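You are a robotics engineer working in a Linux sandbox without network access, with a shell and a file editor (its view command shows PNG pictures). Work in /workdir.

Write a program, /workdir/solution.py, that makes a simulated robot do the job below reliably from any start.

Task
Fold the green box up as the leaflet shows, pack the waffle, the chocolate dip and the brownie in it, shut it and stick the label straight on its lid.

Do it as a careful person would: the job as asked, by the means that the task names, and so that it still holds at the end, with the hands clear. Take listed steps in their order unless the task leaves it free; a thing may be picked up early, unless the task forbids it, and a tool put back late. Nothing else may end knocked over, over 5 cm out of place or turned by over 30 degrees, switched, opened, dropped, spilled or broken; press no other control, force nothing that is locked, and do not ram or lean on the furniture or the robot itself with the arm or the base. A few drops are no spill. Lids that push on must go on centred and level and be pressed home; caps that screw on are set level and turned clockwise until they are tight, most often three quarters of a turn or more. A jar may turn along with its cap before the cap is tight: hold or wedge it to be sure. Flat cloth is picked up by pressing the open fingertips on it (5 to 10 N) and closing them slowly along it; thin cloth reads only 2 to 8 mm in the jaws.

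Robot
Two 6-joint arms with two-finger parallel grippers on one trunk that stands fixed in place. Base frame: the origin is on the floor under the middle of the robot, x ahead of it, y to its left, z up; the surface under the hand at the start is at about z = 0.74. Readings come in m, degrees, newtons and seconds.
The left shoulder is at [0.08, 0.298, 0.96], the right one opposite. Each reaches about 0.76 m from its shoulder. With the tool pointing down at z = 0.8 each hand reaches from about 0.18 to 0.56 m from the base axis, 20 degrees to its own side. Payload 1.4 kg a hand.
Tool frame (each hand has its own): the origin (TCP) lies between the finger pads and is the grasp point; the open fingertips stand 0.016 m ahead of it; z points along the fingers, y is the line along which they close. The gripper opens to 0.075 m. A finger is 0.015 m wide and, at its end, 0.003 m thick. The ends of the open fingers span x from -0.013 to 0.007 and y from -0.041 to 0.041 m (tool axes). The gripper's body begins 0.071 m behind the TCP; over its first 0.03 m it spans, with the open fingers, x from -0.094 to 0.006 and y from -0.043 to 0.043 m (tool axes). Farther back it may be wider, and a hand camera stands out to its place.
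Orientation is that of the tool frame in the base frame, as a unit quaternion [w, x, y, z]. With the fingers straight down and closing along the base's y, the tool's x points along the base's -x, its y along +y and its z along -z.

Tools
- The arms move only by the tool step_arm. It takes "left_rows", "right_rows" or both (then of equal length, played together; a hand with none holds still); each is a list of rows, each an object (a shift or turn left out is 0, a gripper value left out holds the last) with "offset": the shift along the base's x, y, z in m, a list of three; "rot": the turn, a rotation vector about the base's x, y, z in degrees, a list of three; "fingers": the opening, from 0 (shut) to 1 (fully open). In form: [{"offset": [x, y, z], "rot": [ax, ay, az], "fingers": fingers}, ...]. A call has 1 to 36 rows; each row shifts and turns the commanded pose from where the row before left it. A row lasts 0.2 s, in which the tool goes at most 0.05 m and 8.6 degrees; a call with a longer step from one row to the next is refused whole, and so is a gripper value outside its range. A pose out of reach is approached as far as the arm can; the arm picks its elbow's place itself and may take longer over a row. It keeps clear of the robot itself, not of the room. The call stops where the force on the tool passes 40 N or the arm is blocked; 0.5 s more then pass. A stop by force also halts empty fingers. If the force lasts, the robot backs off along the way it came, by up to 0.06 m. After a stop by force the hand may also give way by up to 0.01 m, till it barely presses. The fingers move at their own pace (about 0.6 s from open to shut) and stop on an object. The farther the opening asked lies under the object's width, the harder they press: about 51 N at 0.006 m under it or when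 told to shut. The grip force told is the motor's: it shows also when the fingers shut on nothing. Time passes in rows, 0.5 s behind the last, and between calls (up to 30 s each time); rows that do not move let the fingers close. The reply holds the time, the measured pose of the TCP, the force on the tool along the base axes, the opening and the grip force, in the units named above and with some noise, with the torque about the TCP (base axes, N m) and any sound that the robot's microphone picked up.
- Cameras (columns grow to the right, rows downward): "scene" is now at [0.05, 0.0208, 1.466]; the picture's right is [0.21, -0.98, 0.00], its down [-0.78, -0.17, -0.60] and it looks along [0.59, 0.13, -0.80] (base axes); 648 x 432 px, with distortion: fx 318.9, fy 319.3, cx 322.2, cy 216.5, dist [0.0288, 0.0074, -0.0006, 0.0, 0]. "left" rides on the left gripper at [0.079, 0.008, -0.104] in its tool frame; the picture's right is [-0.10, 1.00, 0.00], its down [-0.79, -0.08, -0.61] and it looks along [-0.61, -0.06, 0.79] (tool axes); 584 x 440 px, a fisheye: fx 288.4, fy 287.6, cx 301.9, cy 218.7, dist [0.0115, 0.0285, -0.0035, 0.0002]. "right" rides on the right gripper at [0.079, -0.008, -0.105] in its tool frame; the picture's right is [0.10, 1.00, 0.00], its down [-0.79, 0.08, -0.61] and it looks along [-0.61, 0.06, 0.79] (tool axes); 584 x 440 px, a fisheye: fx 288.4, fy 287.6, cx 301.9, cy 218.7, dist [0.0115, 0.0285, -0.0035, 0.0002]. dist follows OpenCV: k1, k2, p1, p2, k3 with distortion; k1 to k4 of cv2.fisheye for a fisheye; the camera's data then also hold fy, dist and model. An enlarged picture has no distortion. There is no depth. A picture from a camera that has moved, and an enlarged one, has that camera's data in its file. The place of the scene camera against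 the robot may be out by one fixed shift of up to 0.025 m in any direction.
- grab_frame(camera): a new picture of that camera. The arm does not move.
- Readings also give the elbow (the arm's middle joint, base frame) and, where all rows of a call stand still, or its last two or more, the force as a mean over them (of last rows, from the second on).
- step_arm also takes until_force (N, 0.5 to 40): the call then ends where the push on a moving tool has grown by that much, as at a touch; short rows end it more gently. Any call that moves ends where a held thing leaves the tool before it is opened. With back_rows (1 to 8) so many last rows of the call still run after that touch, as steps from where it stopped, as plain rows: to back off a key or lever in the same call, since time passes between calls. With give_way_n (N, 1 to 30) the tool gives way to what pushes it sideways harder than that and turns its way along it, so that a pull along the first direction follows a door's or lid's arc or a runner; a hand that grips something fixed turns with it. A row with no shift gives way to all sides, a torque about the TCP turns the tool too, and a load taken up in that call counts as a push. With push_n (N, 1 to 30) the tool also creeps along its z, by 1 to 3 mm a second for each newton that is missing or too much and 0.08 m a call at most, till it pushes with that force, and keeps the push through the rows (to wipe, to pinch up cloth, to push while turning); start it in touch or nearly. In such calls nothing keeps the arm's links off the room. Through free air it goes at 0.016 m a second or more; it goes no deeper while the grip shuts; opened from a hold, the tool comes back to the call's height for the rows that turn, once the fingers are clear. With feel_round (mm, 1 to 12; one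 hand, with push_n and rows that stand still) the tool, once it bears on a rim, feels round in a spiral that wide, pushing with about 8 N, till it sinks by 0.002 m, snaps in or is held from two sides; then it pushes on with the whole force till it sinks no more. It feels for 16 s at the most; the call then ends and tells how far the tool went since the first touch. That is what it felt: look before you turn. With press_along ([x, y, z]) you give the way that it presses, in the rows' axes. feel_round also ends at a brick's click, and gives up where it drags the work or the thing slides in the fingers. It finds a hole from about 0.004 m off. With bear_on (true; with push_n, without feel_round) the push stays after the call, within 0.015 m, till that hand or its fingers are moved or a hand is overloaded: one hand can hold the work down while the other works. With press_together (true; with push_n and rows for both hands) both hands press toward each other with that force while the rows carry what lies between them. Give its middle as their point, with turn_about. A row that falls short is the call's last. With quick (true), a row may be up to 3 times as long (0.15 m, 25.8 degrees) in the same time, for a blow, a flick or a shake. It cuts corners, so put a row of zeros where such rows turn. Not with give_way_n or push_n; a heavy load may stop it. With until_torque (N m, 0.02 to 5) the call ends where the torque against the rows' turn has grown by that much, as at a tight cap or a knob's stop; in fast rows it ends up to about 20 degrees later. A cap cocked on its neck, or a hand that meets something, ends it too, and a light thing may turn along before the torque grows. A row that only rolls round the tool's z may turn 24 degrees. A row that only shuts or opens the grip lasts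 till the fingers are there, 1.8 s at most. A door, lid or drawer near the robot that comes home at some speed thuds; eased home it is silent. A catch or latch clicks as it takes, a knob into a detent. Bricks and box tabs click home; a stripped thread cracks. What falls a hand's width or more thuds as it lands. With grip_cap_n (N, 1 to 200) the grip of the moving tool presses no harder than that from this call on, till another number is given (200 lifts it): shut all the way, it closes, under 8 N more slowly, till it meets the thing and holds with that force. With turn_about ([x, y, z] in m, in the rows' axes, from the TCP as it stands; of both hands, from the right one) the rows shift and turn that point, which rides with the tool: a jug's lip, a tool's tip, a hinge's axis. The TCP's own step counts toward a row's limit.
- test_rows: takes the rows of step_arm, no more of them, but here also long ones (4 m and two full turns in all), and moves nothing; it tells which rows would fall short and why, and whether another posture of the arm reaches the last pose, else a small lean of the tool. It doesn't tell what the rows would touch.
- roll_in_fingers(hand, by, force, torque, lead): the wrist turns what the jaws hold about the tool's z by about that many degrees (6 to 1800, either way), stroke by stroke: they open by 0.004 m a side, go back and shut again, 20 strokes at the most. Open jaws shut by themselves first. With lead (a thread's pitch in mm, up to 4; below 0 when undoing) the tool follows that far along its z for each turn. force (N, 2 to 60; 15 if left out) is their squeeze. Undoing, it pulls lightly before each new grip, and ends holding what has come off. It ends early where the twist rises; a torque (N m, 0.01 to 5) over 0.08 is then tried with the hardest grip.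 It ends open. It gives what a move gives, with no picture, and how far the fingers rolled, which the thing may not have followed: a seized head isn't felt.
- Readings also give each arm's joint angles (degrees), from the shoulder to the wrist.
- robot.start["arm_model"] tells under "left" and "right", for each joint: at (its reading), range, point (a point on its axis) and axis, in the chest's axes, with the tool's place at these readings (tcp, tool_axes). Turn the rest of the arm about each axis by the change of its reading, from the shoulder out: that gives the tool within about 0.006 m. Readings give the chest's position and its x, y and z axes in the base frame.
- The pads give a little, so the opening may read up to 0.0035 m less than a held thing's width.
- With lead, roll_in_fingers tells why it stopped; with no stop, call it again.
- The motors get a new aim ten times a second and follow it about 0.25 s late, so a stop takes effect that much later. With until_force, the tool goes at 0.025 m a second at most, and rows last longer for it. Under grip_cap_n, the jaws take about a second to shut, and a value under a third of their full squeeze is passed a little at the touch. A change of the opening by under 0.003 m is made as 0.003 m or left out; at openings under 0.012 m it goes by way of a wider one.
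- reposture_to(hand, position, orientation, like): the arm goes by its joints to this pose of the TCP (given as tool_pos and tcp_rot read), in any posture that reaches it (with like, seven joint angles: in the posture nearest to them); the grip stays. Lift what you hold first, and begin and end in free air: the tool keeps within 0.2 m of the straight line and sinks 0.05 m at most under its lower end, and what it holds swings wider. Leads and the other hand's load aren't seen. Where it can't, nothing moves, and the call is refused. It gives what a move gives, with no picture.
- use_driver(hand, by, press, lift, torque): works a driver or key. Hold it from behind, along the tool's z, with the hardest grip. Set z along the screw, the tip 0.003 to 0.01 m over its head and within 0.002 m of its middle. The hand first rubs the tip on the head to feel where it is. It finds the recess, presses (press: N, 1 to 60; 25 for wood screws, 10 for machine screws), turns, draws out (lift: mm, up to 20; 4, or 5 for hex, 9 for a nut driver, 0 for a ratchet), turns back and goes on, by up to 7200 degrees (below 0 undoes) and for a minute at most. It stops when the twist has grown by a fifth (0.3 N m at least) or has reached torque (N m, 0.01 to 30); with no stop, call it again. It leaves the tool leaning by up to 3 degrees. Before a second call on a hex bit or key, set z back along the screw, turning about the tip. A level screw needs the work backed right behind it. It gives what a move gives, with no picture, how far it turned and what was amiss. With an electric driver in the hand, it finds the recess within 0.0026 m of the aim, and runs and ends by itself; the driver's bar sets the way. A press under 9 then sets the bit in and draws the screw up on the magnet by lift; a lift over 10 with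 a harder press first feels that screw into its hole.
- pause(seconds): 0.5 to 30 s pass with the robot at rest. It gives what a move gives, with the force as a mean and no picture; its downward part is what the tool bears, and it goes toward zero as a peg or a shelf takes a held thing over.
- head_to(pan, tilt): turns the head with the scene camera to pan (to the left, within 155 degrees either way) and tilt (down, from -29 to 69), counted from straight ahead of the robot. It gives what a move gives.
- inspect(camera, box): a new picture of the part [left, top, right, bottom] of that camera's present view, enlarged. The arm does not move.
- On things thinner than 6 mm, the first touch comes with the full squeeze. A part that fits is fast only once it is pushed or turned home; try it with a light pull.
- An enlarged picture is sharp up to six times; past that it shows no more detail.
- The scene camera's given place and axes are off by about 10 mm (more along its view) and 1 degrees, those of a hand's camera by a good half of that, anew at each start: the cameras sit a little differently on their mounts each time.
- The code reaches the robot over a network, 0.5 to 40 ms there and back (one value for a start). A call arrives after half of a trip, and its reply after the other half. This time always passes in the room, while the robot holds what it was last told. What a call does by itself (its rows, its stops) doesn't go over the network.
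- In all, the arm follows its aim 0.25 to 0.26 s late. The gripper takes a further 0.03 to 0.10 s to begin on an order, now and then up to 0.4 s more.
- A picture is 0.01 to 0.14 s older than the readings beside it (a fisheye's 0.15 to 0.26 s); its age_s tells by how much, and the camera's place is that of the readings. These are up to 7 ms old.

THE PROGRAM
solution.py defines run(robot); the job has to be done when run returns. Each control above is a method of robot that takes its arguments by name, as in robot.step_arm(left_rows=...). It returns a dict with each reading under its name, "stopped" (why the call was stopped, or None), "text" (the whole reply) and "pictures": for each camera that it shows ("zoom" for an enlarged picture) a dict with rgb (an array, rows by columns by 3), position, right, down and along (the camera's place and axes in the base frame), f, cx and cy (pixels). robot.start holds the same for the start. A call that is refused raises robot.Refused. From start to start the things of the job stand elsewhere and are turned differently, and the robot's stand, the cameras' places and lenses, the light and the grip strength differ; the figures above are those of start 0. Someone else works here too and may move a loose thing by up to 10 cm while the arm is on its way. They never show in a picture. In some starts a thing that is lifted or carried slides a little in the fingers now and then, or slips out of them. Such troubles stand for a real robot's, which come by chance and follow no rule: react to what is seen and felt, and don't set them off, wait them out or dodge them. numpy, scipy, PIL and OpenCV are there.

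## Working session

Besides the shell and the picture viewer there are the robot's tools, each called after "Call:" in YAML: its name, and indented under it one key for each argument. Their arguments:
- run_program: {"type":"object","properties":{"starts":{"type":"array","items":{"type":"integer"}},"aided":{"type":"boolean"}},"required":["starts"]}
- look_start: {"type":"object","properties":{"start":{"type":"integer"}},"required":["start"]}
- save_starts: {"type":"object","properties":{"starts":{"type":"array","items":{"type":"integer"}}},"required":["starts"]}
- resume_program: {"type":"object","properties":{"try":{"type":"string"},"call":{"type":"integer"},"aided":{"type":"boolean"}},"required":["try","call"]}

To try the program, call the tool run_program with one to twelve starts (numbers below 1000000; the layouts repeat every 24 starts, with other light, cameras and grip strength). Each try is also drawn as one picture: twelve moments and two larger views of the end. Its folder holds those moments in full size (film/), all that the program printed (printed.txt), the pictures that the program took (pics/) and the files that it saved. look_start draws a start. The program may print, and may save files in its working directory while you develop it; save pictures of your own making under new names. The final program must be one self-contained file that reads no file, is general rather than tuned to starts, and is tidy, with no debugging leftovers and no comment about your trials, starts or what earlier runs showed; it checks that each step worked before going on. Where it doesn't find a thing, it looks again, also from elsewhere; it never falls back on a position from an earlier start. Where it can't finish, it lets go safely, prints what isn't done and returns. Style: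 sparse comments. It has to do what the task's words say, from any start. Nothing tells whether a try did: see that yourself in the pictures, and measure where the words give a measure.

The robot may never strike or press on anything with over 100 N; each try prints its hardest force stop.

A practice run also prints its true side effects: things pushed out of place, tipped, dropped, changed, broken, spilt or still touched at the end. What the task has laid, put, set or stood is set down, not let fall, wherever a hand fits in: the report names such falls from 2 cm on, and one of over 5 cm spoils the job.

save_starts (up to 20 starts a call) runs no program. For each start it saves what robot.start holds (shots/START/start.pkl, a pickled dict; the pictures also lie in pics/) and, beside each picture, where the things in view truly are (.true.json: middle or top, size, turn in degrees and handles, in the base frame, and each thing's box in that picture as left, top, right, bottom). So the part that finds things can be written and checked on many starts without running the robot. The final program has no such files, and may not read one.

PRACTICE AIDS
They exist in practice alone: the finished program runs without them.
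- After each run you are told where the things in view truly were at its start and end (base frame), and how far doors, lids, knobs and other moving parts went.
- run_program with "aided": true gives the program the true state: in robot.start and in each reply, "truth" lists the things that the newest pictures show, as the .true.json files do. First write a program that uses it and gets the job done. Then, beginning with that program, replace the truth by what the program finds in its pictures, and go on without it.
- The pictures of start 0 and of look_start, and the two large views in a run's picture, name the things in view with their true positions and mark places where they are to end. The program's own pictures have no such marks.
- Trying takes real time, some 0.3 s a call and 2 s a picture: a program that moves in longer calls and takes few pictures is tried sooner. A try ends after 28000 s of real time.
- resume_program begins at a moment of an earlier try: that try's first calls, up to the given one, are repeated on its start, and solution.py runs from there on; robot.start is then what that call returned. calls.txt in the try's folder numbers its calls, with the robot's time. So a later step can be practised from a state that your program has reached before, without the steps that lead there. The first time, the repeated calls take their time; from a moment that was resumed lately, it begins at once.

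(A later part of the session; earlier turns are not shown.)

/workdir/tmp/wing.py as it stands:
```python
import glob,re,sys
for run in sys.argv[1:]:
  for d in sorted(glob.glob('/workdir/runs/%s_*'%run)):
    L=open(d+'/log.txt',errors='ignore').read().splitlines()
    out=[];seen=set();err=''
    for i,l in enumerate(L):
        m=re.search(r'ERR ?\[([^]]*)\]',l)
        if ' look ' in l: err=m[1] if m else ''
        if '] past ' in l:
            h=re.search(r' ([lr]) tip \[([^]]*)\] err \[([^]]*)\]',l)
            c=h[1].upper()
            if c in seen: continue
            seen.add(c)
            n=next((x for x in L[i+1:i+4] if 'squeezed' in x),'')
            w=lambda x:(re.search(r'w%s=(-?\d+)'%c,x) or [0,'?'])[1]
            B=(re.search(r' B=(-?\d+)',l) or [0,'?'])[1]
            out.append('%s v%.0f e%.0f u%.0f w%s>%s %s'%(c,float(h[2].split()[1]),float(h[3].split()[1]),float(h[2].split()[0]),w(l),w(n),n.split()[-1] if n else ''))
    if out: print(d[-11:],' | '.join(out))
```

```bash
cd /workdir && cat src/50_job.py src/52_watch.py
```

```text
# ---------------------------------------------------------------- the job

HEAD_TILT = 57


def tool(tip, along, camera):
    """Tool pose with the fingertips at tip, the fingers along `along` and the camera's side toward `camera`."""
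    z = unit(along)
    x = unit(np.asarray(camera, float) - z * np.dot(camera, z))
    R = np.array([x, np.cross(z, x), z]).T
    return pose(np.asarray(tip, float) - R @ TIP, R)


class Cell(Rig):
    """The robot with its cameras."""

    def __init__(self, robot):
        super().__init__(robot)
        self.scene_fix = np.eye(4)
        self.B = None
        self.angles = dict.fromkeys(CREASES, 0.0)
        self.locked, self.packed, self.food, self.misses = set(), set(), {}, {}
        self.flat = {"wingL", "wingR", "tuck"}
        self.attempt = 0

    def force(self, *newtons):
        return self.B[:3, :3] @ np.array(newtons, float)

    def rest_pose(self, arm):
        return pose([0.24, -0.47 * arm.side, 0.99], rz(-25 * arm.side) @ DOWN)

    def obstacles(self):
        return cKDTree(box_points(self.B, self.angles))

    def transit(self, arm, first, last):
        """Poses from here to `first`, and on to `last` by a way that keeps the arm off the box and the other arm."""
        if self.B is None:
            return [arm.true_pose(q) for q in arm.route([first, last])]
        obstacles = self.obstacles()
        A, C = first[:3, 3], last[:3, 3]
        near, out = min(A[0], C[0], self.B[0, 3]), -arm.side * max(-arm.side * A[1], -arm.side * C[1])
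        ways = [[]] + [[pose([max(near - back, 0.28), out - arm.side * wide, max(A[2], C[2]) + up], blend(first, last, s)[:3, :3])]
                       for back, wide, up in ((0.03, 0, 0), (0.07, 0.04, 0.02), (0.11, 0.09, 0.04)) for s in (1, 0)]
        ways += [[shifted(first, [-back, 0, up]), shifted(last, [-back, 0, up])] for back, up in ((0.04, 0.03), (0, 0.07), (-0.05, 0))]
        ways += [[shifted(last, [ahead, -arm.side * 0.12, 0])] for ahead in (0, 0.05)]
        inner = min(A, C, key=lambda p: np.linalg.norm(p - self.B[:3, 3]))

        def beside(wide, back, up, s):
            return pose(np.maximum(inner + self.force(arm.side * wide, -back, up), [0.28, -1, 0]), blend(first, last, s)[:3, :3])

        ways += [[beside(wide, back, up, s)] for back, up in ((0.07, 0), (0.12, 0.02)) for wide in (0.1, 0.17, 0.03) for s in (0.5, inner is C)]
        for x in np.random.default_rng(0).uniform((0.2, 0, 0, 0, 0.04, 0.02, 0), (0.36, 0.12, 0.06, 1, 0.18, 0.12, 0.04), (30, 7)):
            ways.append([beside(*x[:4]), beside(*x[4:], inner is C)][::1 if inner is C else -1])
        best = -np.inf, None
        for via in ways:
            path = arm.route([first, *via, last])
            start = np.argmin([gap(arm.true_pose(q), first) @ np.array([1, 0.001]) for q in path])
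            rooms = np.array([np.r_[arm.room(q, obstacles), self.apart({arm: q}) + 0.01] for q in path[start:]])
            spare = (rooms - np.minimum(0.018, np.minimum(rooms[0], rooms[-1]) - 0.004)).min()
            best = max(best, (spare, path), key=lambda b: b[0])
            if spare >= 0:
                break
        self.trace_route(arm, [w is via for w in ways].index(True), best[0], rooms)
        return [arm.true_pose(q) for q in best[1]]

    def park(self, arms=None, fingers=None):
        try:
            self.play({arm: self.transit(arm, lifted(arm.goal, 0.16), self.rest_pose(arm)) for arm in arms or self.arms}, fingers)
            for arm in arms or self.arms:
                if arm.hand in self.adrift:
                    self.find_aim(arm)
        except Trouble:
            for arm in arms or self.arms:
                self.unwind(arm)

    def unwind(self, arm):
        """Lifts a hand that can't follow its path, and has the robot take it to rest by its joints."""
        T = self.rest_pose(arm)
        with suppress(Trouble):
            self.send({arm: [(shifted(arm.told, [0.02, 0, 0.1]), None)]})
        with suppress(self.robot.Refused):
            x, y, z, w = Rotation.from_matrix(T[:3, :3]).as_quat()
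            self.take(self.robot.reposture_to(hand=arm.hand, position=T[:3, 3].tolist(), orientation=[w, x, y, z],
                                              like=np.insert(np.degrees(arm.posture(T)), 2, 0).tolist()))
        arm.restart(self.reply)

    def approach(self, arm, T, fingers, clear=0.11, tolerance=0.0015):
        """Up, across at a height of `clear` over the table, and down to T, slowly at the end."""
        path = self.transit(arm, lifted(arm.goal, clear), lifted(raised(T, 0.025), clear))
        path += line(path[-1], raised(T, 0.025), 0.04, 7) + line(raised(T, 0.025), T, 0.006)
        self.play({arm: path}, fingers, {arm: np.zeros(3)})
        if tolerance:
            self.settle([arm], tolerance)

    def release(self, arm, opening=0.022, back=0.09):
        """Takes the load off, opens the jaws a little more and draws the hand back along the fingers."""
        arm.contact = TIP
        self.play({arm: [arm.T] * 3}, loads={arm: np.zeros(3)})
        if opening:
            self.grip(arm, min(1.0, (arm.width + opening) / OPEN), grip_cap_n=200)
        self.go({arm: arm.goal @ pose([0, 0, -back])})

    def trying(self, step, *args):
        """Does a step; where it is stopped or out of reach, the hands that made it draw back."""
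        busy = [arm for arm in args if isinstance(arm, Arm)] or self.arms
        try:
            step(*args)
            return True
        except Trouble as trouble:
            note("trying", trouble)
            for arm in busy:
                for back in (0.06, 0.03):
                    with suppress(Trouble):
                        self.release(arm, 0.012, back)
                        break
            return False

    def scene(self):
        view = View(self.robot.grab_frame(camera="scene")["pictures"]["scene"])
        view.T = self.scene_fix @ view.T
        return view

    def zoom(self, points, margin=12):
        """An enlarged scene picture of these points."""
        pixels = self.wide.project(points)
        low = np.maximum(pixels.min(0) - margin, 0)
        high = np.minimum(pixels.max(0) + margin, self.wide.size - 1)
        view = View(self.robot.inspect(camera="scene", box=[int(v) for v in (*low, *high)])["pictures"]["zoom"])
        view.T = self.scene_fix @ view.T
        return view

    def hand_view(self, arm):
        view = View(self.robot.grab_frame(camera=arm.hand)["pictures"][arm.hand])
        view.T = arm.T @ arm.mount
        return view

    def sight_poses(self, arm, B):
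        """Varied poses from which the hand's camera sees the blank."""
        rng = np.random.default_rng(3)
        middle = apply(B, mm(0, 50, 0))
        poses = []
        for roll in (-75, -50, -25, 0, 0, 25, 50, 75, 95):
            for _ in range(300):
                R = (rx(arm.side * rng.uniform(-5, 50)) @ ry(rng.uniform(-40, 15))
                     @ rz(arm.side * (roll + rng.uniform(-12, 12))) @ DOWN)
                T = pose([rng.uniform(0.28, 0.48), -arm.side * rng.uniform(-0.06, 0.2), rng.uniform(0.865, 0.90)], R)
                eye = T @ arm.mount
                look = eye[:3, 2]
                spot = eye[:3, 3] + look * (TABLE - eye[2, 3]) / min(look[2], -0.01)
                if (look[2] < -0.55 and eye[2, 3] > 0.9 and np.linalg.norm(spot - middle) < 0.15
                        and arm.reaches(line(poses[-1] if poses else self.rest_pose(arm), T, 0.1, 25)) is not None):
                    poses.append(T)
                    break
        return poses

    def sights_of_blank(self, arm, B):
        sights = []
        for T in self.sight_poses(arm, B):
            self.play({arm: line(arm.goal, T, 0.045, 7.5) + [T]})
            view = self.hand_view(arm)
            seen = camera_from_blank(view, B)
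            if seen is not None:
                sights.append((arm.q.copy(), arm.way.copy(), seen, view))
        self.park([arm])
        return sights

    def calibrate(self):
        """Uses the flat blank as a target for all three cameras; it has to lie still till they have all seen it."""
        self.park(fingers=1.0)
        for self.pan in (0, 0, 12, -12):
            self.robot.head_to(pan=self.pan, tilt=HEAD_TILT)
            self.wide = self.scene()
            B = find_blank(self.wide)
            scene_in_blank = camera_from_blank(self.wide, B)
            if scene_in_blank is None:
                continue
            sights = {arm: self.sights_of_blank(arm, B) for arm in self.arms}
            note("sights", [len(s) for s in sights.values()])
            if min(map(len, sights.values())) >= 4 and gap(B, find_blank(self.scene())) @ np.array([1, 0.002]) < 0.016:
                break
        else:
            raise Trouble("the flat box was not found")
        tips = {arm: fingertips([s[3] for s in sights[arm]], arm.mount) for arm in self.arms}
        self.B = calibrate(self.arms, sights, tips, scene_in_blank, self.wide.T, B)
        self.correct_scene(self.B @ scene_in_blank @ inv(self.wide.T))

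    def correct_scene(self, T):
        self.scene_fix, self.wide.T = T @ self.scene_fix, T @ self.wide.T
# ---------------------------------------------------------------- keeping track of things

MOVES_WITH = {"front": ["front", "fearL", "fearR"], "outerL": ["outerL topL"], "outerR": ["outerR topR"], "lid": ["lid tuck"]}


class Watcher(Cell):
    def hidden(self, view):
        """Where the arms, or food in the box, may cover the box in a scene picture."""
        centres, radii = [], []
        for arm in self.arms:
            T, P = arm.T, arm.chain.frames(arm.q)[1]
            centres += [apply(T, np.r_[HULL[:, :3], np.linspace(mm(0, 0, -135), mm(75, 0, -112), 5)]),
                        np.linspace(P[4], P[3], 3), np.linspace(P[3], P[2], 9), np.linspace(P[2], P[1], 9)]
            radii += [HULL[:, 3] + 0.012, [0.022] * 5, [0.075] * 3, [0.06] * 18]
        mask = balls_mask(view, np.concatenate(centres), np.concatenate(radii))
        if "front" in self.locked:
            cv2.fillConvexPoly(mask, cv2.convexHull(view.project(apply(self.B, mm(*product((-92, 92), (-45, 52), (10, 66))))).astype(np.int32)), 1)
        return mask

    def sight(self, groups):
        """Fits the box to an enlarged picture of it; False if too little of it shows where it should."""
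        room = apply(self.B, mm(*product((-200, 200), (-160,), (0,)), *product((-190, 190), (130,), (156,))))
        view = self.zoom(np.r_[box_points(self.B, self.angles), room], 8)
        B, angles, there, missing = Sighting(view, self.hidden(view)).fit(self.B, self.angles, groups, self.locked | self.flat)
        self.trace_sight(view, groups, B, angles, there, missing)
        if there > 40 + 1.5 * missing:
            self.B, self.angles = B, angles
            return True
        return False

    def look(self, *creases):
        """Finds the box's place and shape anew, after these creases have been worked on."""
        groups = [group for name in creases for group in MOVES_WITH.get(name, [name])]
        self.flat -= {*" ".join(groups).split()}
        if self.sight(groups):
            return
        for _ in range(2):
            view, before = self.scene(), self.B
            self.B = Sighting(view, self.hidden(view)).locate(self.B, self.angles, 45, range(-60, 61, 5))
            if self.sight(groups):
                return
            self.B = before
            self.park([arm for arm in self.arms if not arm.load.any()])
        raise Trouble("the box can't be made out")

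    def get_bearings(self):
        self.calibrate()
        B = self.B
        self.look()
        if gap(B, self.B)[0] < 0.006:
            self.correct_scene(B @ inv(self.B))
            self.B = B
        self.table_front = table_edge(self.wide, 0, np.arange(0.45, 0.15, -0.003), np.arange(-0.4, 0.5, 0.01))
        self.table_left = table_edge(self.wide, 1, np.arange(0.45, 0.8, 0.003), np.arange(0.4, 0.75, 0.01))
        note("table", self.table_front, self.table_left)

    def on_table(self, P):
        return (P[..., 0] > self.table_front) & (P[..., 0] < 0.9) & (P[..., 1] < self.table_left) & (P[..., 1] > -0.58)

    def views(self):
        """Scene pictures: the usual one first, then, if more are asked for, with the head turned."""
        yield self.scene()
        try:
            for pan in (25, -25):
                self.robot.head_to(pan=pan, tilt=HEAD_TILT - 5)
                yield self.scene()
        finally:
            self.robot.head_to(pan=self.pan, tilt=HEAD_TILT)

    def survey(self):
        """Finds the box, the label on its feeder, and the food outside the box; hidden food keeps its last place."""
        def outside(P):
            return self.on_table(P) & ((distance(self.B, mm(206, 123), P) > 0.01) | ("front" not in self.locked))

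        self.look()
        food, label = {}, None
        for view in self.views():
            food = {**find_food(view, outside), **food}
            label = find_label(view, self.on_table) if label is None else label
            if label is not None and {*food, *self.packed} == {*FOOD}:
                break
        self.food = {name: F for name, F in self.food.items() if name not in self.packed} | food
        self.packed -= {*food}
        self.trace_survey(view, label)
        if label is None:
            raise Trouble("the label is not to be seen on its feeder")
        self.label, self.feeder = label, label @ inv(LABEL_ON_FEEDER)

    def own_fingers(self, arm, view):
        mask = np.zeros(view.light.shape, np.uint8)
        for s in (-1, 1):
            pixels = view.project(apply(arm.T, (FINGER + [0, arm.width / 2, 0]) * [1, s, 1]))
            cv2.fillConvexPoly(mask, cv2.convexHull(pixels.astype(np.int32)), 1)
        return cv2.dilate(mask, square(13))

    def as_reached(self, name, F):
        """Where the left arm finds food that the scene camera sees at F; far out, the two may differ by centimetres."""
        place, miss = self.misses.get(name, (0, 0))
        return shifted(F, miss * (np.linalg.norm(F[:3, 3] - place) < 0.008))

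    def look_closely(self, name):
        """Where the left hand's camera sees this food; None unless that is about where it was expected."""
        view, seen = self.hand_view(self.left), self.food[name]
        expected = self.as_reached(name, seen)
        step, F = MARKS[name].fit(view, food_layer(view, name), expected, self.own_fingers(self.left, view))
        self.trace_close(view, name, step, F)
        F = raised(F, TABLE - F[2, 3])
        if step < 0.35 or gap(F, seen)[0] > 0.04:
            del self.food[name]
            return None
        self.misses[name] = seen[:3, 3], F[:3, 3] - seen[:3, 3]
        return F if gap(F, expected)[0] < 0.016 else None

    def look_at_label(self, arm):
        view = self.hand_view(arm)
        step, F = MARKS["label"].fit(view, paper_layer(view, self.label[:3, 3]), self.label, self.own_fingers(arm, view))
        self.trace_close(view, "label", step, F)
        if step < 0.33 or gap(F, self.label)[0] > 0.025:
            return False
        self.label = F
        return True

    def look_at_top(self):
        return self.zoom(apply(self.B, mm(*product((-130, 130), (-80, 80), (0, 70)))))

    def filled(self):
        """The area of the open box's floor that shows covered."""
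        view = self.look_at_top()
        pixels = view.project(apply(self.B, patch(mm(176, 76), 0.002) + mm(0, 12, 17)))
        area = 0.176 * 0.076 * np.mean(view.sample(view.greenness, pixels) < 0.08)
        self.trace_top(view, area * 1e4)
        return area

    def label_on_lid(self):
        view, mark = self.look_at_top(), MARKS["label"]
        layer = between(view.greenness, 0.2, 0.08)
        match, F = find_shape(view, layer, self.B[2, 3] + LID_TOP, mark.patches, yaw_of(self.B) + np.arange(-90, 90, 5),
                              lambda P: distance(self.B, mm(150, 80), P) < 0)
        if match > 0.45:
            self.label = mark.fit(view, layer, raised(F, CARD + LID_TOP))[1]
        self.trace_top(view, match)
        return match > 0.45
```

```bash
cd /workdir && for s in 91 92; do echo "=== $s"; grep -n "" runs/087_start$s/printed.txt | tail -45 | cut -c1-200; done
```

```text
=== 91
=== 92
```

```bash
cd /workdir && ls runs/087_start91 | head -30; cat tmp/lg.sh; cat exp/dev.py | head -120
```

```text
calls.txt
ck_arrange.pkl
ck_choose_place.pkl
ck_end.pkl
ck_fold_left.pkl
ck_fold_right.pkl
ck_free.pkl
ck_get_bearings.pkl
ck_lock_sides.pkl
ck_pack_food.pkl
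ck_right.pkl
ck_survey.pkl
ck_turn_for_packing.pkl
ck_wall20.pkl
film
film.png
log.txt
moves.pkl
pics
printed.txt
sheet0.jpg
solution.py
v043_001.pkl
v044_002.pkl
v045_003.pkl
v047_004.pkl
v072_005.pkl
v073_006.pkl
v075_007.pkl
v104_008.pkl
#!/bin/bash
# lg.sh RUN from-pattern [width]
sed -n "/$2/,\$p" /workdir/runs/$1*/log.txt | grep -v CKPT | sed 's/box \[[^]]*\] -\?[0-9]* tilt/t/' | cut -c1-${3:-230}
import pickle, base64, os, traceback, time, zlib
np.set_printoptions(linewidth=200, suppress=True, precision=1)
LOG = open('log.txt', 'w')
def note(*a):
    print('[%d]' % Dev.n, *[np.round(x, 2) if isinstance(x, (float, np.floating, np.ndarray)) else x for x in a], file=LOG, flush=True)
def moved(r):
    new={t['name'].replace('green box ', ''): t for t in r.get('truth',[])}
    return ' '.join('%s=%.0f'%(SHORT[k],t['now']) for k,t in new.items() if k in SHORT and k in Dev.truth and abs(t['now']-Dev.truth[k]['now'])>0.7)
class Dev:
    n = 0
    moves = []
    job = None
    truth = {}
    known = {}
    def __init__(self, robot): self.r = robot; self.start = robot.start; self.Refused = robot.Refused
    def __getattr__(self, name):
        def call(**k):
            Dev.n += 1
            r = getattr(self.r, name)(**k)
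            if r.get('stopped'): note('STOPPED', r['stopped'])
            extra = [l for l in r['text'].splitlines() if not l.startswith(('t:', 'left_', 'right_', 'chest', 'head pan', 'left joints', 'right joints', 'stops so far', 'stopped in'))]
            if name == 'step_arm' and extra: note('TEXT', *[re.sub(r' hand out of reach.*?\(row (\d+): (the arm would )?', r' r\1 ', e).replace(' degrees)', '').replace('short by ', '') for e in extra])
            if name == 'step_arm' and Dev.job is not None:
                for a in Dev.job.arms:
                    if a.hand + '_rows' in k: Dev.moves.append((a.hand, a.told.copy(), read_pose(r, a.hand), read_joints(r, a.hand), r[a.hand + '_wrist_force'], r[a.hand + '_ft_torque'], a.aim.copy(), a.way.copy(), Dev.n, a.goal.copy(), a.strain.copy(), r[a.hand + '_grip_width'], moved(r) + ' oF%.0f' % np.linalg.norm(r[Dev.job.other(a).hand + '_wrist_force'])))
            if 'truth' in r: Dev.truth = {t['name'].replace('green box ', ''): t for t in r['truth']}; Dev.known.update({k: dict(t, call=Dev.n) for k, t in Dev.truth.items()})
            return r
        return call
def ckpt(job, name):
    r = job.robot; job.robot = None; job.reply = None
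    w = job.wide; keep = {k: w.__dict__.pop(k) for k in ('rgb', 'light', 'green', 'greenness', 'warmth', 'yellowness') if k in w.__dict__}
    d = dict(job.__dict__); d['arms'] = [dict(a.__dict__, chain=a.chain.__dict__) for a in job.arms]; d.pop('left'); d.pop('right'); d['wide'] = dict(w.__dict__)
    pickle.dump((Dev.n, d), open('ck_%s.pkl' % name, 'wb')); job.robot = r; w.__dict__.update(keep)
    note('CKPT', name, 'call', Dev.n)
def restore(cls, robot, blob):
    Dev.n, d = pickle.loads(blob)
    job = cls.__new__(cls); job.__dict__.update(d); job.robot = robot; job.clicks = 0
    def mk(c, dd):
        o = c.__new__(c); o.__dict__.update(dd); return o
    job.arms = [mk(Arm, dict(dict(load=np.zeros(3), strain=np.zeros(6), contact=TIP, cargo=np.zeros((0, 3))), **dict(a, chain=mk(Chain, a['chain'])))) for a in d['arms']]; job.left, job.right = job.arms; job.wide = mk(View, d['wide'])
    return job
SHORT = {'front wall': 'F', 'back wall': 'B', 'lid': 'lid', 'tuck flap': 'tuck'}
for s_ in ('left', 'right'):
    for a_, b_ in (('front ear', 'fe'), ('back ear', 'be'), ('outer wall', 'o'), ('wall top', 't'), ('inner wall', 'i'), ('lid wing', 'w')): SHORT[s_ + ' ' + a_] = b_ + s_[0].upper()
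SHOW = []
def truth_line():
    t = Dev.truth
    if 'green box' not in t: return ''
    b = t['green box']
    return 'box %s %.0f tilt %s | ' % (b['centre'], b['yaw'], b['tilt']) + ' '.join('%s=%.0f' % (SHORT[k], t[k]['now']) for k in SHORT if k in t and abs(t[k]['now'])>0.5 and (SHORT[k] in SHOW or not SHOW))
def arm_line(job, arms=None):
    return ' '.join('%s tip %s err %s F %s g%.1f w%.0f' % (a.hand[0], np.round(apply(inv(job.B) @ a.T, TIP) * 1000, 1), np.round(job.B[:3, :3].T @ (apply(a.T, TIP) - apply(a.goal, TIP)) * 1000, 1), np.round(job.B[:3, :3].T @ a.force), a.squeeze, a.width * 1000) for a in (job.arms if arms is None else arms))
SNAPS = []
def snap(job, name, pts=None, cam=None, arms=None):
    if cam: v = job.hand_view(cam)
    else: v = job.zoom(apply(job.B, (np.array([[-200, -130, 0], [200, -130, 0], [-200, 150, 150], [200, 150, 150]]) if pts is None else np.array(pts)) / 1000))
    im = cv2.resize(v.rgb[:, :, ::-1], (648, 436)); im = (255 * (im / 255.) ** 0.7).astype(np.uint8)
    cv2.putText(im, name, (5, 20), 0, 0.7, (0, 255, 255), 2); SNAPS.append(im)
    note(name, truth_line(), arm_line(job, arms))
    return v
def sheet():
    for k in range(0, len(SNAPS), 9):
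        ims = SNAPS[k:k + 9]; ims = ims + [np.zeros_like(ims[0])] * (-len(ims) % 3)
        g = np.vstack([np.hstack(ims[i:i + 3]) for i in range(0, len(ims), 3)])
        cv2.imwrite('sheet%d.jpg' % (k // 9), cv2.resize(g, None, fx=0.8, fy=0.8, interpolation=cv2.INTER_AREA))
def run(robot):
    robot = Dev(robot); cls = globals().get('Aided', Job)
    try:
        job = restore(cls, robot, zlib.decompress(base64.b64decode(CK))) if 'CK' in globals() else cls(robot)
        Dev.job = job
        experiment(job)
    except Exception:
        note(traceback.format_exc())
    try: ckpt(job, 'end')
    except Exception: pass
    sheet(); pickle.dump(Dev.moves, open('moves.pkl', 'wb'))
def closeup(job, arm, name, point, half=22):
    v = View(job.robot.start['pictures'][arm.hand]) if False else None
    if not hasattr(job, 'fish'):
        w = job.hand_view(arm); job.fish = dict(f=w.f, c=w.c, model=w.model, dist=w.dist)
    w = View.__new__(View); w.__dict__.update(job.fish)
    p = w.project(np.array([point]), arm.mount)[0]
    r = job.robot.inspect(camera=arm.hand, box=[int(p[0] - half * 1.5), int(p[1] - half), int(p[0] + half * 1.5), int(p[1] + half)])
    im = cv2.resize(np.asarray(r['pictures']['zoom']['rgb'])[:, :, ::-1], (648, 436)); im = (255 * (im / 255.) ** 0.6).astype(np.uint8)
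    cv2.putText(im, name, (5, 20), 0, 0.7, (0, 255, 255), 2); SNAPS.append(im)
NAMES = {'front wall': 'front', 'back wall': 'back', 'lid': 'lid', 'tuck flap': 'tuck'}
for s_, c_ in (('left', 'L'), ('right', 'R')):
    for a_, b_ in (('front ear', 'fear'), ('back ear', 'bear'), ('outer wall', 'outer'), ('wall top', 'top'), ('inner wall', 'inner'), ('lid wing', 'wing')): NAMES[s_ + ' ' + a_] = b_ + c_
def true_B():
    t = Dev.truth; b = t['green box']
    P, Q = [(0, 0)], [b['centre'][:2]]
    for k, p in (('front wall', (0, -61.6)), ('back wall', (0, 61.6)), ('left outer wall', (-103.3, 0)), ('right outer wall', (103.3, 0))):
        if k in t: P.append(p); Q.append(t[k]['pivot'][:2])
    P, Q = np.array(P) / 1000, np.array(Q)
    f = least_squares(lambda x: np.r_[((P @ rz(x[2])[:2, :2].T + x[:2] - Q) * 1000).ravel(), wrap(x[2] - b['yaw'])], [*b['centre'][:2], b['yaw']]).x
    return pose([f[0], f[1], TABLE + CARD], rz(f[2]))
def tlook(j, tag='', arms=None, pic=None):
    """dev: pose and angles from the truth"""
    if pic is None: j.scene()
    else: snap(j, tag, pic, arms=arms or [])
    if not hasattr(j, 'toff'): j.toff = j.B @ inv(true_B()); note('toff', j.toff[:3, 3] * 1000)
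    if 'green box' in Dev.truth: j.B = j.toff @ true_B()
    for k, n in NAMES.items():
        if k in Dev.truth: j.angles[n] = Dev.truth[k]['now']
    if pic is None: note(tag, truth_line(), arm_line(j, arms) if arms else '')
```

```bash
cd /workdir && for s in 91 92; do echo "=== $s"; tmp/lg.sh 087_start$s "CKPT pack_food" 210 | grep -v "^  " | head -50; done
```

```text
=== 91
[507] == fold_wings cpu 62
[513] look  [476, 29] -64   616/28 
[519] look  [438, 24] -90   762/65 
[526] pinched t 0 | F=90 feL=90 beL=90 oL=90 tL=89 iL=92 wL=-1 beR=90 tR=88 wR=-2 r tip [123.8  60.  132.5] err [ 2.8 -2.2 -1.9] F [-0.  3. -0.] g33.4 w2
[527] swung t 0 | F=90 feL=90 beL=90 oL=90 tL=89 iL=92 tR=88 iR=91 wR=99 r tip [ 86.8  28.2 133.3] err [ 1.3 -5.2 -1. ] F [ 3. -1.  1.] g34.2 w3
[532] look wingR [437, 24] -91  wR=52  702/96 
[539] past t 0 | F=90 lid=-4 feL=90 beL=90 oL=90 tL=89 iL=92 tR=88 wR=132 r tip [ 68.3  67.3 144.3] err [0.3 2.5 9.8] F [ 2. -5. -0.] g0.9 w61
[542] squeezed t 0 | F=90 lid=2 feL=90 beL=90 oL=90 tL=89 iL=91 tR=88 wR=163 r tip [ 68.4  51.6 133.7] err [ 2.4 -5.3 -0.7] F [ 1.  4. -1.] g2.9 w12
[546] look wingR [437, 24] -91  lid=4 wR=87  647/61 
[551] look  [438, 23] -92  lid=3 wR=88  963/187 
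[560] look  [436, 25] -91 ERR[3, -2, -1] lid=2 wR=89/84  643/172 
[566] pinched t 3 | F=89 beL=90 tL=88 wL=-2 feR=90 beR=90 oR=90 tR=89 iR=92 wR=84 l tip [-120.9   53.2  134.5] err [ 0.1 -6.5  0.1] F [-1.  2. -0.] g34.2 w2
[567] swung t 2 | lid=-1 beL=90 tL=88 iL=91 wL=102 feR=90 beR=90 oR=90 tR=89 iR=91 l tip [-85.9  29.6 132.3] err [-0.4 -1.4 -1. ] F [-2. -4.  1.] g34.5 w2
[572] look wingL [438, 23] -91 ERR[3, -2, -1] wL=54 wR=87/84  655/114 
[579] past t 5 | F=90 beL=90 tL=88 wL=53 feR=90 beR=90 oR=90 tR=90 iR=90 wR=84 l tip [-86.6  86.7 135.4] err [-18.6  21.3   1. ] F [-7.  5.  2.] g0.2 w61
[582] squeezed t 4 | lid=4 beL=90 tL=88 wL=51 feR=90 beR=90 oR=90 tR=90 iR=90 wR=84 l tip [-79.5  62.8 130.2] err [-13.5   5.4  -4.2] F [-2.  3. -0.] g0.0 w12
[586] look wingL [428, 28] -86 ERR[3, -2, -1] lid=6 wL=54 wR=87/84  616/150 
[592] past t 6 | F=90 beL=90 tL=88 wL=93 feR=90 beR=90 oR=90 tR=91 iR=90 wR=84 l tip [-81.3  82.1 140.5] err [-13.3  21.    5.9] F [-6. -4.  1.] g0.1 w62
[595] squeezed t 6 | beL=90 oL=90 tL=88 iL=91 wL=98 feR=90 beR=90 oR=90 tR=91 iR=90 l tip [-80.5  55.6 123.6] err [-14.5   4.5 -10.1] F [-3.  4. -0.] g1.3 w11
[599] look wingL [437, 24] -90 ERR[4, -3, -2] lid=5 wL=62 wR=89/84  513/232 
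[606] past t 6 | F=90 beL=90 tL=88 wL=59 feR=90 beR=90 oR=90 tR=91 iR=90 wR=84 l tip [-84.8  85.8 140.6] err [-16.8  21.8   5.8] F [-6. -3.  1.] g0.5 w60
[609] squeezed t 6 | F=90 beL=90 tL=88 wL=57 feR=90 beR=90 oR=90 tR=91 iR=90 wR=84 l tip [-83.6  64.  133.1] err [-17.6  11.9  -0.7] F [-4.  4.  1.] g0.0 w13
[613] look wingL [431, 26] -87 ERR[3, -3, -2] lid=7 wL=61 wR=89/84  566/198 
[619] past t 5 | F=90 lid=5 tL=88 wL=58 feR=90 beR=90 oR=90 tR=91 iR=90 wR=83 l tip [-80.1  90.2 144.2] err [-12.1  27.    9. ] F [-5. -3.  0.] g0.2 w59
[622] squeezed t 4 | lid=12 beL=90 tL=88 wL=58 feR=90 beR=90 oR=90 tR=91 iR=89 wR=81 l tip [-75.1  62.9 135. ] err [-9.1 13.5  1.6] F [-1.  5.  0.] g0.0 w12
[626] look wingL [423, 28] -86 ERR[6, -3, -4] lid=13 wL=69 wR=89/76!  206/490 BAD
[628] look wingL [395, 26] -82 ERR[-23, -5, -1] lid=9/13 wL=58 wR=89/76!  450/404 BAD
[631] look wingL [395, 26] -83 ERR[-23, -5, -1] lid=9/13 wL=59 wR=89/76!  410/444 BAD
[632] TROUBLE the box can't be made out ['experiment', 'fold_wings', 'until', 'look']
[637] end t 0 | feL=90 oL=90 tL=92 iL=87 wL=57 
[637] things w[454, 48, 752],-85,t0 c[405, -4, 751],57,t0 b[401, 67, 751],96,t0
=== 92
[492] == fold_wings cpu 54
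[498] look  [473, 22] -68   587/48 
[503] look  [437, 18] -91   730/83 
[510] pinched t 0 | F=89 feL=90 beL=90 oL=90 tL=89 iL=92 wL=-1 beR=90 tR=87 wR=-2 r tip [119.2  62.  137.7] err [-1.8 -0.1  3.3] F [-1.  2. -0.] g33.9 w2
[511] swung t 0 | F=89 feL=90 beL=90 oL=90 tL=89 iL=92 tR=87 wR=102 r tip [ 86.4  36.8 137.6] err [0.9 3.5 3.4] F [ 2. -2.  1.] g34.5 w2
[516] look wingR [437, 18] -91  wR=53  689/71 
[520] past t 3 | F=87 B=90 feL=90 beL=90 oL=90 tL=88 iL=93 wR=51 r tip [ 66.6  79.9 143.9] err [-1.4 16.   9.5] F [ 2. -4. -1.] g0.1 w61
[523] squeezed t 3 | F=87 feL=90 beL=90 oL=90 tL=88 iL=93 beR=90 tR=87 wR=51 r tip [ 70.4  53.2 125.7] err [ 4.4 -2.7 -8.5] F [-1.  3. -3.] g0.0 w13
[527] look wingR [381, 30] -95 ERR[-6, 1, 0] lid=5/1 wR=52  699/179 
[532] past t 2 | F=87 lid=-4 feL=90 beL=90 oL=90 tL=88 iL=93 tR=87 wR=128 r tip [ 71.5  71.9 138.3] err [ 3.5 10.1  3.6] F [ 3. -3.  1.] g0.6 w59
[535] squeezed t 2 | F=87 lid=5 feL=90 beL=90 oL=90 tL=88 iL=93 beR=90 tR=87 wR=154 r tip [ 72.1  55.3 132.1] err [ 6.1  3.4 -1.7] F [0. 3. 0.] g3.6 w12
[539] look wingR [389, 32] -93  lid=5/1 wR=82  536/123 
[545] past t 1 | F=87 lid=-5 tuck=-1 feL=90 beL=90 oL=90 tL=88 iL=93 tR=87 wR=150 r tip [ 71.7  76.8 140.9] err [ 3.7 12.8  6.1] F [ 3. -5. -0.] g0.6 w59
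[548] squeezed t 1 | F=87 lid=3 feL=90 beL=90 oL=90 tL=88 iL=93 beR=90 tR=87 wR=163 r tip [ 70.9  51.2 132. ] err [ 4.9 -0.8 -1.8] F [-0.  3. -1.] g2.2 w10
[552] look wingR [389, 33] -92  lid=3 wR=95  560/135 
[557] look  [388, 30] -93  wR=95  939/224 
[563] TEXT right r3 meet the robot's body; 0.01 m and 2.0
[564] TEXT right r1 meet the robot's body; 0.032 m and 7.0
[565] TEXT right r1 meet the robot's body; 0.028 m and 6.0
[566] TEXT right r1 meet the robot's body; 0.028 m and 6.0
[567] TEXT right r1 meet the robot's body; 0.028 m and 6.0
[568] TEXT right r1 meet the robot's body; 0.029 m and 6.0
[569] TEXT right r1 meet the robot's body; 0.028 m and 6.0
[570] TEXT right r1 meet the robot's body; 0.028 m and 6.0
[571] TEXT right r1 meet the robot's body; 0.028 m and 6.0
[571] TROUBLE the arms can't follow a path ['experiment', 'fold_wings', 'until', 'hold_side', 'play', 'send', 'send', 'send', 'send']
[574] TEXT right r2 meet the robot's body; 0.025 m and 0.0
[575] TEXT right r1 meet the robot's body; 0.031 m and 1.0
[576] TEXT right r1 meet the robot's body; 0.03 m and 1.0
[577] TEXT right r1 meet the robot's body; 0.028 m and 1.0
[578] TEXT right r1 meet the robot's body; 0.031 m and 1.0
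[579] TEXT right r1 meet the robot's body; 0.03 m and 1.0
[580] TEXT right r1 meet the robot's body; 0.03 m and 1.0
[581] TEXT right r1 meet the robot's body; 0.032 m and 1.0
[582] TEXT right r1 meet the robot's body; 0.029 m and 1.0
[583] TEXT right r1 meet the robot's body; 0.028 m and 1.0
[586] end t 0 | feL=90 beL=90 oL=90 tL=87 iL=92 wL=-1 
[586] things w[414, 41, 752],-97,t0 c[352, -1, 751],-45,t0 b[365, 72, 751],86,t0 l[425, -359, 815],-114,t0
```

```bash
cd /workdir && python3 tmp/wing.py 087 | cut -c1-200; for s in 93 107; do echo "=== $s"; tmp/lg.sh 087_start$s "CKPT pack_food" 200 | grep -v "^  " | sed 's/ \(F\|B\|feL\|beL\|oL\|tL\|iL\|feR\|beR\|oR\|tR\|iR\)=\(8[7-9]\|9[0-3]\)//g' | head -60; done
```

```text
87_start104 R v76 e11 u68 w137>161 w12 | L v67 e6 u-72 w131>159 w13
87_start107 R v72 e6 u68 w131>160 w12 | L v70 e7 u-70 w132>161 w11
087_start88 R v79 e15 u84 w114>161 w11 | L v72 e7 u-69 w137>162 w10
087_start89 R v74 e10 u70 w131>160 w12 | L v67 e6 u-69 w132>160 w12
087_start90 R v65 e1 u70 w125>164 w10 | L v71 e9 u-68 w134>161 w12
087_start91 R v67 e2 u68 w132>163 w12 | L v87 e21 u-87 w53>51 w12
087_start92 R v80 e16 u67 w51>51 w13
087_start93 R v67 e5 u66 w130>164 w11 | L v72 e9 u-71 w131>158 w12
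087_start94 R v75 e9 u71 w133>161 w12 | L v73 e9 u-73 w132>160 w11
087_start95 R v74 e10 u75 w125>158 w11 | L v71 e9 u-71 w131>161 w10
087_start96 R v74 e9 u67 w134>161 w12 | L v66 e4 u-71 w130>163 w11
=== 93
[588] == fold_wings cpu 66
[596] look  [479, 28] -67   578/66 
[604] look  [443, 20] -90   721/65 
[611] pinched t 0 | wL=-1 wR=-2 r tip [122.8  61.3 137.9] err [ 1.8 -0.6  3.5] F [-1.  1.  0.] g35.8 w2
[612] swung t 0 | lid=2 wR=100 r tip [ 88.8  28.9 139.9] err [ 3.3 -4.2  5.7] F [ 3. -2.  2.] g36.2 w2
[617] look wingR [443, 19] -91  lid=2 wR=51  671/65 
[624] past t 1 | lid=-4 wR=130 r tip [ 66.4  67.3 149.8] err [-1.6  4.6 15.2] F [ 3. -3. -0.] g0.4 w62
[627] squeezed t 0 | lid=3 tuck=1 wR=164 r tip [ 66.2  51.6 139.4] err [ 0.2 -3.2  5.2] F [ 0.  4. -1.] g2.4 w11
[631] look wingR [443, 20] -90  lid=4 wR=87  649/63 
[636] look  [444, 18] -90  lid=4 wR=88  948/226 
[636] route right via 7 spare 4 least 21
[645] look  [434, 29] -85 ERR[1, -2, -1] lid=3 wR=88/84  694/118 
[649] pinched t 1 | wR=84 l tip [-119.7   57.   134.5] err [ 1.3 -2.1  0.1] F [ 1. -1.  0.] g36.1 w2
[650] swung t 1 | lid=2 wL=104 wR=84 l tip [-83.9  32.8 133. ] err [1.7 2.6 0.1] F [-3. -2.  0.] g36.1 w2
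[655] look wingL [435, 27] -86 ERR[0, -2, -1] lid=2 wL=55 wR=88/84  625/96 
[658] past t 3 | lid=-4 wL=131 wR=84 l tip [-71.1  72.2 134.5] err [-3.1  9.4 -0. ] F [-3. -5.  1.] g0.1 w60
[661] squeezed t 2 | lid=2 wL=158 wR=84 l tip [-69.6  54.3 128.7] err [-3.6 -0.5 -5.5] F [-1.  4. -0.] g2.3 w12
[665] look wingL [435, 27] -86 ERR[1, -3, -1] wL=87 wR=88/84  540/158 
[665] == shut_lid cpu 73
[671] pinched t 1 | lid=3 wL=83 wR=84 l tip [-50.4  59.  223.4] err [-0.4 -0.7 -1. ] F [ 2.  4. -0.] g35.8 w2
[673] swung t 1 | lid=-5 tuck=93 wL=83 wR=84 l tip [-55.6  27.1 191.2] err [-5.6  4.2 -1. ] F [-5.  0.  6.] g34.9 w2
[677] TEXT right r18 joint 4 at its end (1 is at the shoulder); 0.006 m and 3.0
[678] TEXT right r1 joint 4 at its end (1 is at the shoulder); 0.005 m and 2.0
[679] TEXT right r1 joint 4 at its end (1 is at the shoulder); 0.009 m and 5.0
[680] TEXT right r1 joint 4 at its end (1 is at the shoulder); 0.005 m and 3.0
[681] TEXT right r1 joint 4 at its end (1 is at the shoulder); 0.01 m and 6.0
[682] TEXT right r1 joint 4 at its end (1 is at the shoulder); 0.005 m and 3.0
[683] TEXT right r2 joint 4 at its end (1 is at the shoulder); 0.008 m and 4.0
[692] handed t 3 | lid=-2 tuck=66 wL=83 wR=84 r tip [ 16.5  36.3 188. ] err [-3.5 -8.8 -1.2] F [ 1. -4.  5.] g0.1 w62
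[695] clasped [-0.9  2.3 -4.2] t 0 | lid=-1 tuck=50 wL=83 wR=84 r tip [ 20.2  43.8 181.1] err [ 0.2 -1.6  2.9] F [ 1. -3.  0.] g0.1 w62
[698] clasped [-0.2  1.5 -0.8] t 0 | lid=-1 tuck=47 wL=83 wR=84 r tip [ 18.2  44.9 170.5] err [-1.8  2.8  2.4] F [-1.  3. -1.] g0.0 w55
[699] clasped [-0.2  1.5 -0.8] t 0 | lid=-1 tuck=46 wL=83 wR=84 r tip [ 20.9  38.5 161. ] err [ 0.9 -2.3 -4. ] F [-2.  5.  1.] g0.2 w44
[700] STOPPED stopped in row 2 (right hand): the held thing left the tool; the commanded pose is now the measured one
[707] clasped [ 0.5 -2.3 -3. ] t 0 | lid=-2 tuck=26 wL=83 wR=84 r tip [ 16.6  45.4 169.2] err [-3.4  1.6  6.1] F [-1.  3.  8.] g53.1 w33
[710] aim left [-0.4  0.5  0.5] 0.25
[711] lid 15 t 3 | lid=7 tuck=31 wL=83 wR=84 r tip [ 23.8  24.3 168.5] err [ 3.8  2.3 12.2] F [-2.  1. 11.] g53.7 w33
[712] lid 30 t 3 | lid=9 tuck=51 wL=83 wR=84 r tip [ 23.1  12.7 165.3] err [ 3.1 12.2 22.3] F [-0.  1. 10.] g57.8 w34
[713] lid 45 t 0 | lid=13 tuck=75 wL=83 wR=84 r tip [ 15.8   2.3 156.5] err [-4.2 19.1 31.8] F [ 2. -1. 11.] g19.5 w36
[713] trying the lid is caught
[719] aim right [ 0.4 -1.4 -0.8] 0.31
[720] look lid tuck [416, 18] -95  lid=4 tuck=51 wL=86/83 wR=89  1010/182 
[720] TROUBLE the lid is not shut ['experiment', 'shut_lid']
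[721] end t 0 | wL=83 
[721] things w[460, 19, 752],-94,t0 c[396, -29, 751],43,t0 b[398, 48, 751],-92,t0 l[632, -367, 815],-75,t0
=== 107
[504] == fold_wings cpu 55
[513] look  [487, 28] -67   579/83 
[519] look  [453, 21] -91   776/36 
[526] pinched t 0 | wL=-1 r tip [122.8  62.5 133.6] err [ 1.8 -0.1 -0.8] F [-0.  4. -0.] g34.6 w2
[527] swung t 0 | wR=100 r tip [ 85.   30.  134.8] err [-0.5 -3.8  0.3] F [ 2. -2.  0.] g35.1 w2
[532] look wingR [453, 21] -91  wR=52  713/55 
[539] past t 0 | lid=-5 wR=131 r tip [ 67.7  71.6 149.2] err [-0.3  6.4 14.8] F [ 3. -5. -0.] g0.6 w61
[542] squeezed t 0 | lid=1 wR=160 r tip [ 67.4  53.5 135.5] err [ 1.4 -3.7  1.1] F [-0.  6.  0.] g2.7 w12
[546] look wingR [453, 21] -91  wR=86  691/40 
[553] past t 0 | lid=-4 wL=-1 wR=144 r tip [ 64.3  74.3 151.2] err [-3.7  8.7 16.6] F [ 2. -2.  0.] g0.3 w62
[556] squeezed t 0 | lid=1 wR=163 r tip [ 65.2  52.8 134.3] err [-0.8 -2.8  0.1] F [ 0.  5. -1.] g2.3 w12
[560] look wingR [453, 21] -91  lid=2 wR=90  693/37 
[565] look  [453, 21] -92  lid=2 wR=90  1087/80 
[574] look  [451, 28] -91  lid=2 wR=90/87  722/72 
[579] pinched t 0 | wL=1 wR=87 l tip [-120.9   58.6  133.4] err [ 0.1 -1.5 -1. ] F [-0.  1.  1.] g35.2 w2
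[580] swung t 0 | lid=3 wL=104 wR=87 l tip [-85.7  31.5 134.2] err [-0.2  0.3  0.8] F [-3. -3.  1.] g34.9 w2
[585] look wingL [451, 27] -91  lid=2 wL=53 wR=90/87  715/50 
[591] past t 1 | lid=-4 wL=132 wR=87 l tip [-70.4  70.3 133.8] err [-2.4  7.  -0.7] F [-3.  2. -0.] g0.2 w61
[594] squeezed t 1 | lid=3 wL=161 wR=87 l tip [-70.1  53.  129.4] err [-4.1 -2.3 -4.8] F [-2.  5.  0.] g2.9 w11
[598] look wingL [451, 27] -91  wL=86 wR=90/87  679/52 
[603] past t 0 | lid=-2 wL=142 wR=87 l tip [-70.2  71.5 134. ] err [-2.2  5.8 -0.6] F [-2.  1. -1.] g0.5 w62
[606] squeezed t 0 | lid=2 wL=161 wR=87 l tip [-69.6  53.2 130.9] err [-3.6 -2.5 -3.4] F [-1.  3. -0.] g2.3 w12
[610] look wingL [451, 26] -91  wL=90 wR=90/87  677/47 
[610] == shut_lid cpu 61
[617] pinched t 0 | lid=2 wL=88 wR=87 l tip [-49.6  57.3 226.7] err [ 0.4 -1.6  2.3] F [-2. -6. -0.] g33.9 w2
[619] swung t 0 | lid=-2 tuck=88 wL=88 wR=87 l tip [-53.3  20.7 192.6] err [-3.3 -1.5  0.7] F [-2.  0.  7.] g33.9 w2
[623] TEXT right r18 joint 4 at its end (1 is at the shoulder); 0.004 m and 2.0
[624] TEXT right r1 joint 4 at its end (1 is at the shoulder); 0.009 m and 6.0
[625] TEXT right r1 the arm can't take that pose from this posture; 0.006 m and 3.0
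[626] TEXT right r1 the arm can't take that pose from this posture; 0.005 m and 2.0
[627] TEXT right r1 joint 4 at its end (1 is at the shoulder); 0.006 m and 4.0
[628] TEXT right r2 joint 4 at its end (1 is at the shoulder); 0.008 m and 5.0
[637] handed t 0 | lid=1 tuck=52 wL=88 wR=87 r tip [ 18.2  32.5 187.5] err [ -1.8 -11.4  -1.5] F [ 2. -4.  4.] g0.1 w62
[644] clasped [ 1.5 -1.4 -7.1] t 0 | lid=-4 tuck=52 wL=88 wR=87 r tip [ 17.2  41.9 184.6] err [-2.8 -2.4  6.7] F [ 1. -3. 10.] g0.5 w62
[651] clasped [  1.5  -4.  -15.2] t 0 | lid=-8 tuck=52 wL=88 wR=87 r tip [ 15.4  51.3 180.1] err [-4.6 10.2 12.2] F [ 2.  1. 21.] g2.0 w56
[657] clasped [1.5 1.  2.2] t 0 | lid=-1 tuck=46 wL=88 wR=87 r tip [ 17.8  55.7 179.5] err [-2.2  3.7  0.6] F [-2. -0. -1.] g0.4 w62
[660] clasped [1.7 0.7 2.2] t 0 | lid=-1 tuck=44 wL=88 wR=87 r tip [ 20.6  46.8 170.1] err [ 0.6 -1.3  1.1] F [-1.  2.  1.] g0.0 w55
[661] clasped [1.7 0.7 2.2] t 0 | lid=-2 tuck=36 wL=88 wR=87 r tip [ 21.7  48.7 167. ] err [1.7 2.1 0.9] F [-1.  3.  0.] g0.3 w44
[668] clasped [ 0.9  0.1 -2.1] t 0 | lid=-4 tuck=29 wL=88 wR=87 r tip [ 18.8  52.2 169.1] err [-1.2  2.7  5.1] F [ 3. -4.  7.] g7.1 w35
[670] lid 15 t 0 | lid=9 tuck=35 wL=88 wR=87 r tip [ 16.5  13.8 162.7] err [-3.5 -8.3  6.4] F [-1.  2. 11.] g20.6 w36
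[671] lid 30 t 0 | lid=16 tuck=47 wL=88 wR=87 r tip [ 15.8   0.5 155.8] err [-4.2 -0.1 12.8] F [ 2. -0. 10.] g28.6 w37
[672] lid 45 t 0 | lid=29 tuck=53 wL=88 wR=87 r tip [ 12.7  -8.8 144.5] err [-7.3  7.9 19.8] F [ 2. -2. 11.] g30.1 w37
[673] lid 64 t 0 | lid=70 tuck=22 wL=89 wR=89 r tip [ 15.7 -39.8  88.9] err [-4.3 -8.9 -7.2] F [-1.  0.  3.] g25.1 w36
[674] roll 69 t 0 | lid=69 tuck=8 wL=89 wR=89 r tip [ 12.4 -42.7  91.4] err [-7.6 -0.8  2. ] F [-1.  1.  1.] g3.6 w38
[675] roll 72 t 0 | lid=75 tuck=-17 wL=89 wR=89 r tip [ 11.7 -50.6  85.5] err [-8.3 -0.1 -2.7] F [-1.  1.  2.] g2.3 w46
[676] roll 77 t 0 | lid=82 tuck=-49 wR=89 r tip [ 12.  -57.7  80.7] err [-8.   0.1 -7.8] F [-0. -2.  3.] g2.8 w50
[677] roll 88 t 0 | lid=89 tuck=-69 wR=89 r tip [ 13.  -57.9  70.6] err [-7.  -2.2 -2.5] F [ 2. -3.  9.] g2.4 w40
[682] aim right [-9.6  5.8 -8.2] 4.94
[683] look lid tuck [457, 31] -92  lid=64 tuck=110 wL=90 wR=90  446/121 
[688] pressed t 0 | lid=88 tuck=-21 wR=89 r tip [ 32.3 -38.7  67.5] err [ 2.3 -2.  -0.5] F [-0.  2. 15.] g43.2 w0
[692] look lid tuck [457, 31] -92  lid=61 tuck=107 wL=92/88 wR=94  494/128 
[696] pressed t 0 | lid=88 tuck=-21 wR=89 r tip [ 33.  -37.1  67.5] err [ 3.  -0.4 -0.5] F [-0.  1. 16.] g42.9 w0
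[700] look lid tuck [457, 31] -93  lid=59 tuck=104 wL=91 wR=94  521/119 
[704] pressed t 0 | lid=88 tuck=-21 wR=89 r tip [ 33.5 -35.3  67.3] err [ 3.5  1.4 -0.7] F [-1.  3. 17.] g43.1 w0
[708] look lid tuck [457, 31] -93  lid=59 tuck=131 wL=91 wR=94  469/172 
[708] TROUBLE the lid is not shut ['experiment', 'shut_lid']
[709] end t 0 | wL=88 
[709] things w[497, 44, 752],-92,t0 c[440, -17, 751],-138,t0 b[447, 67, 751],-93,t0 l[438, -421, 815],-57,t0
```

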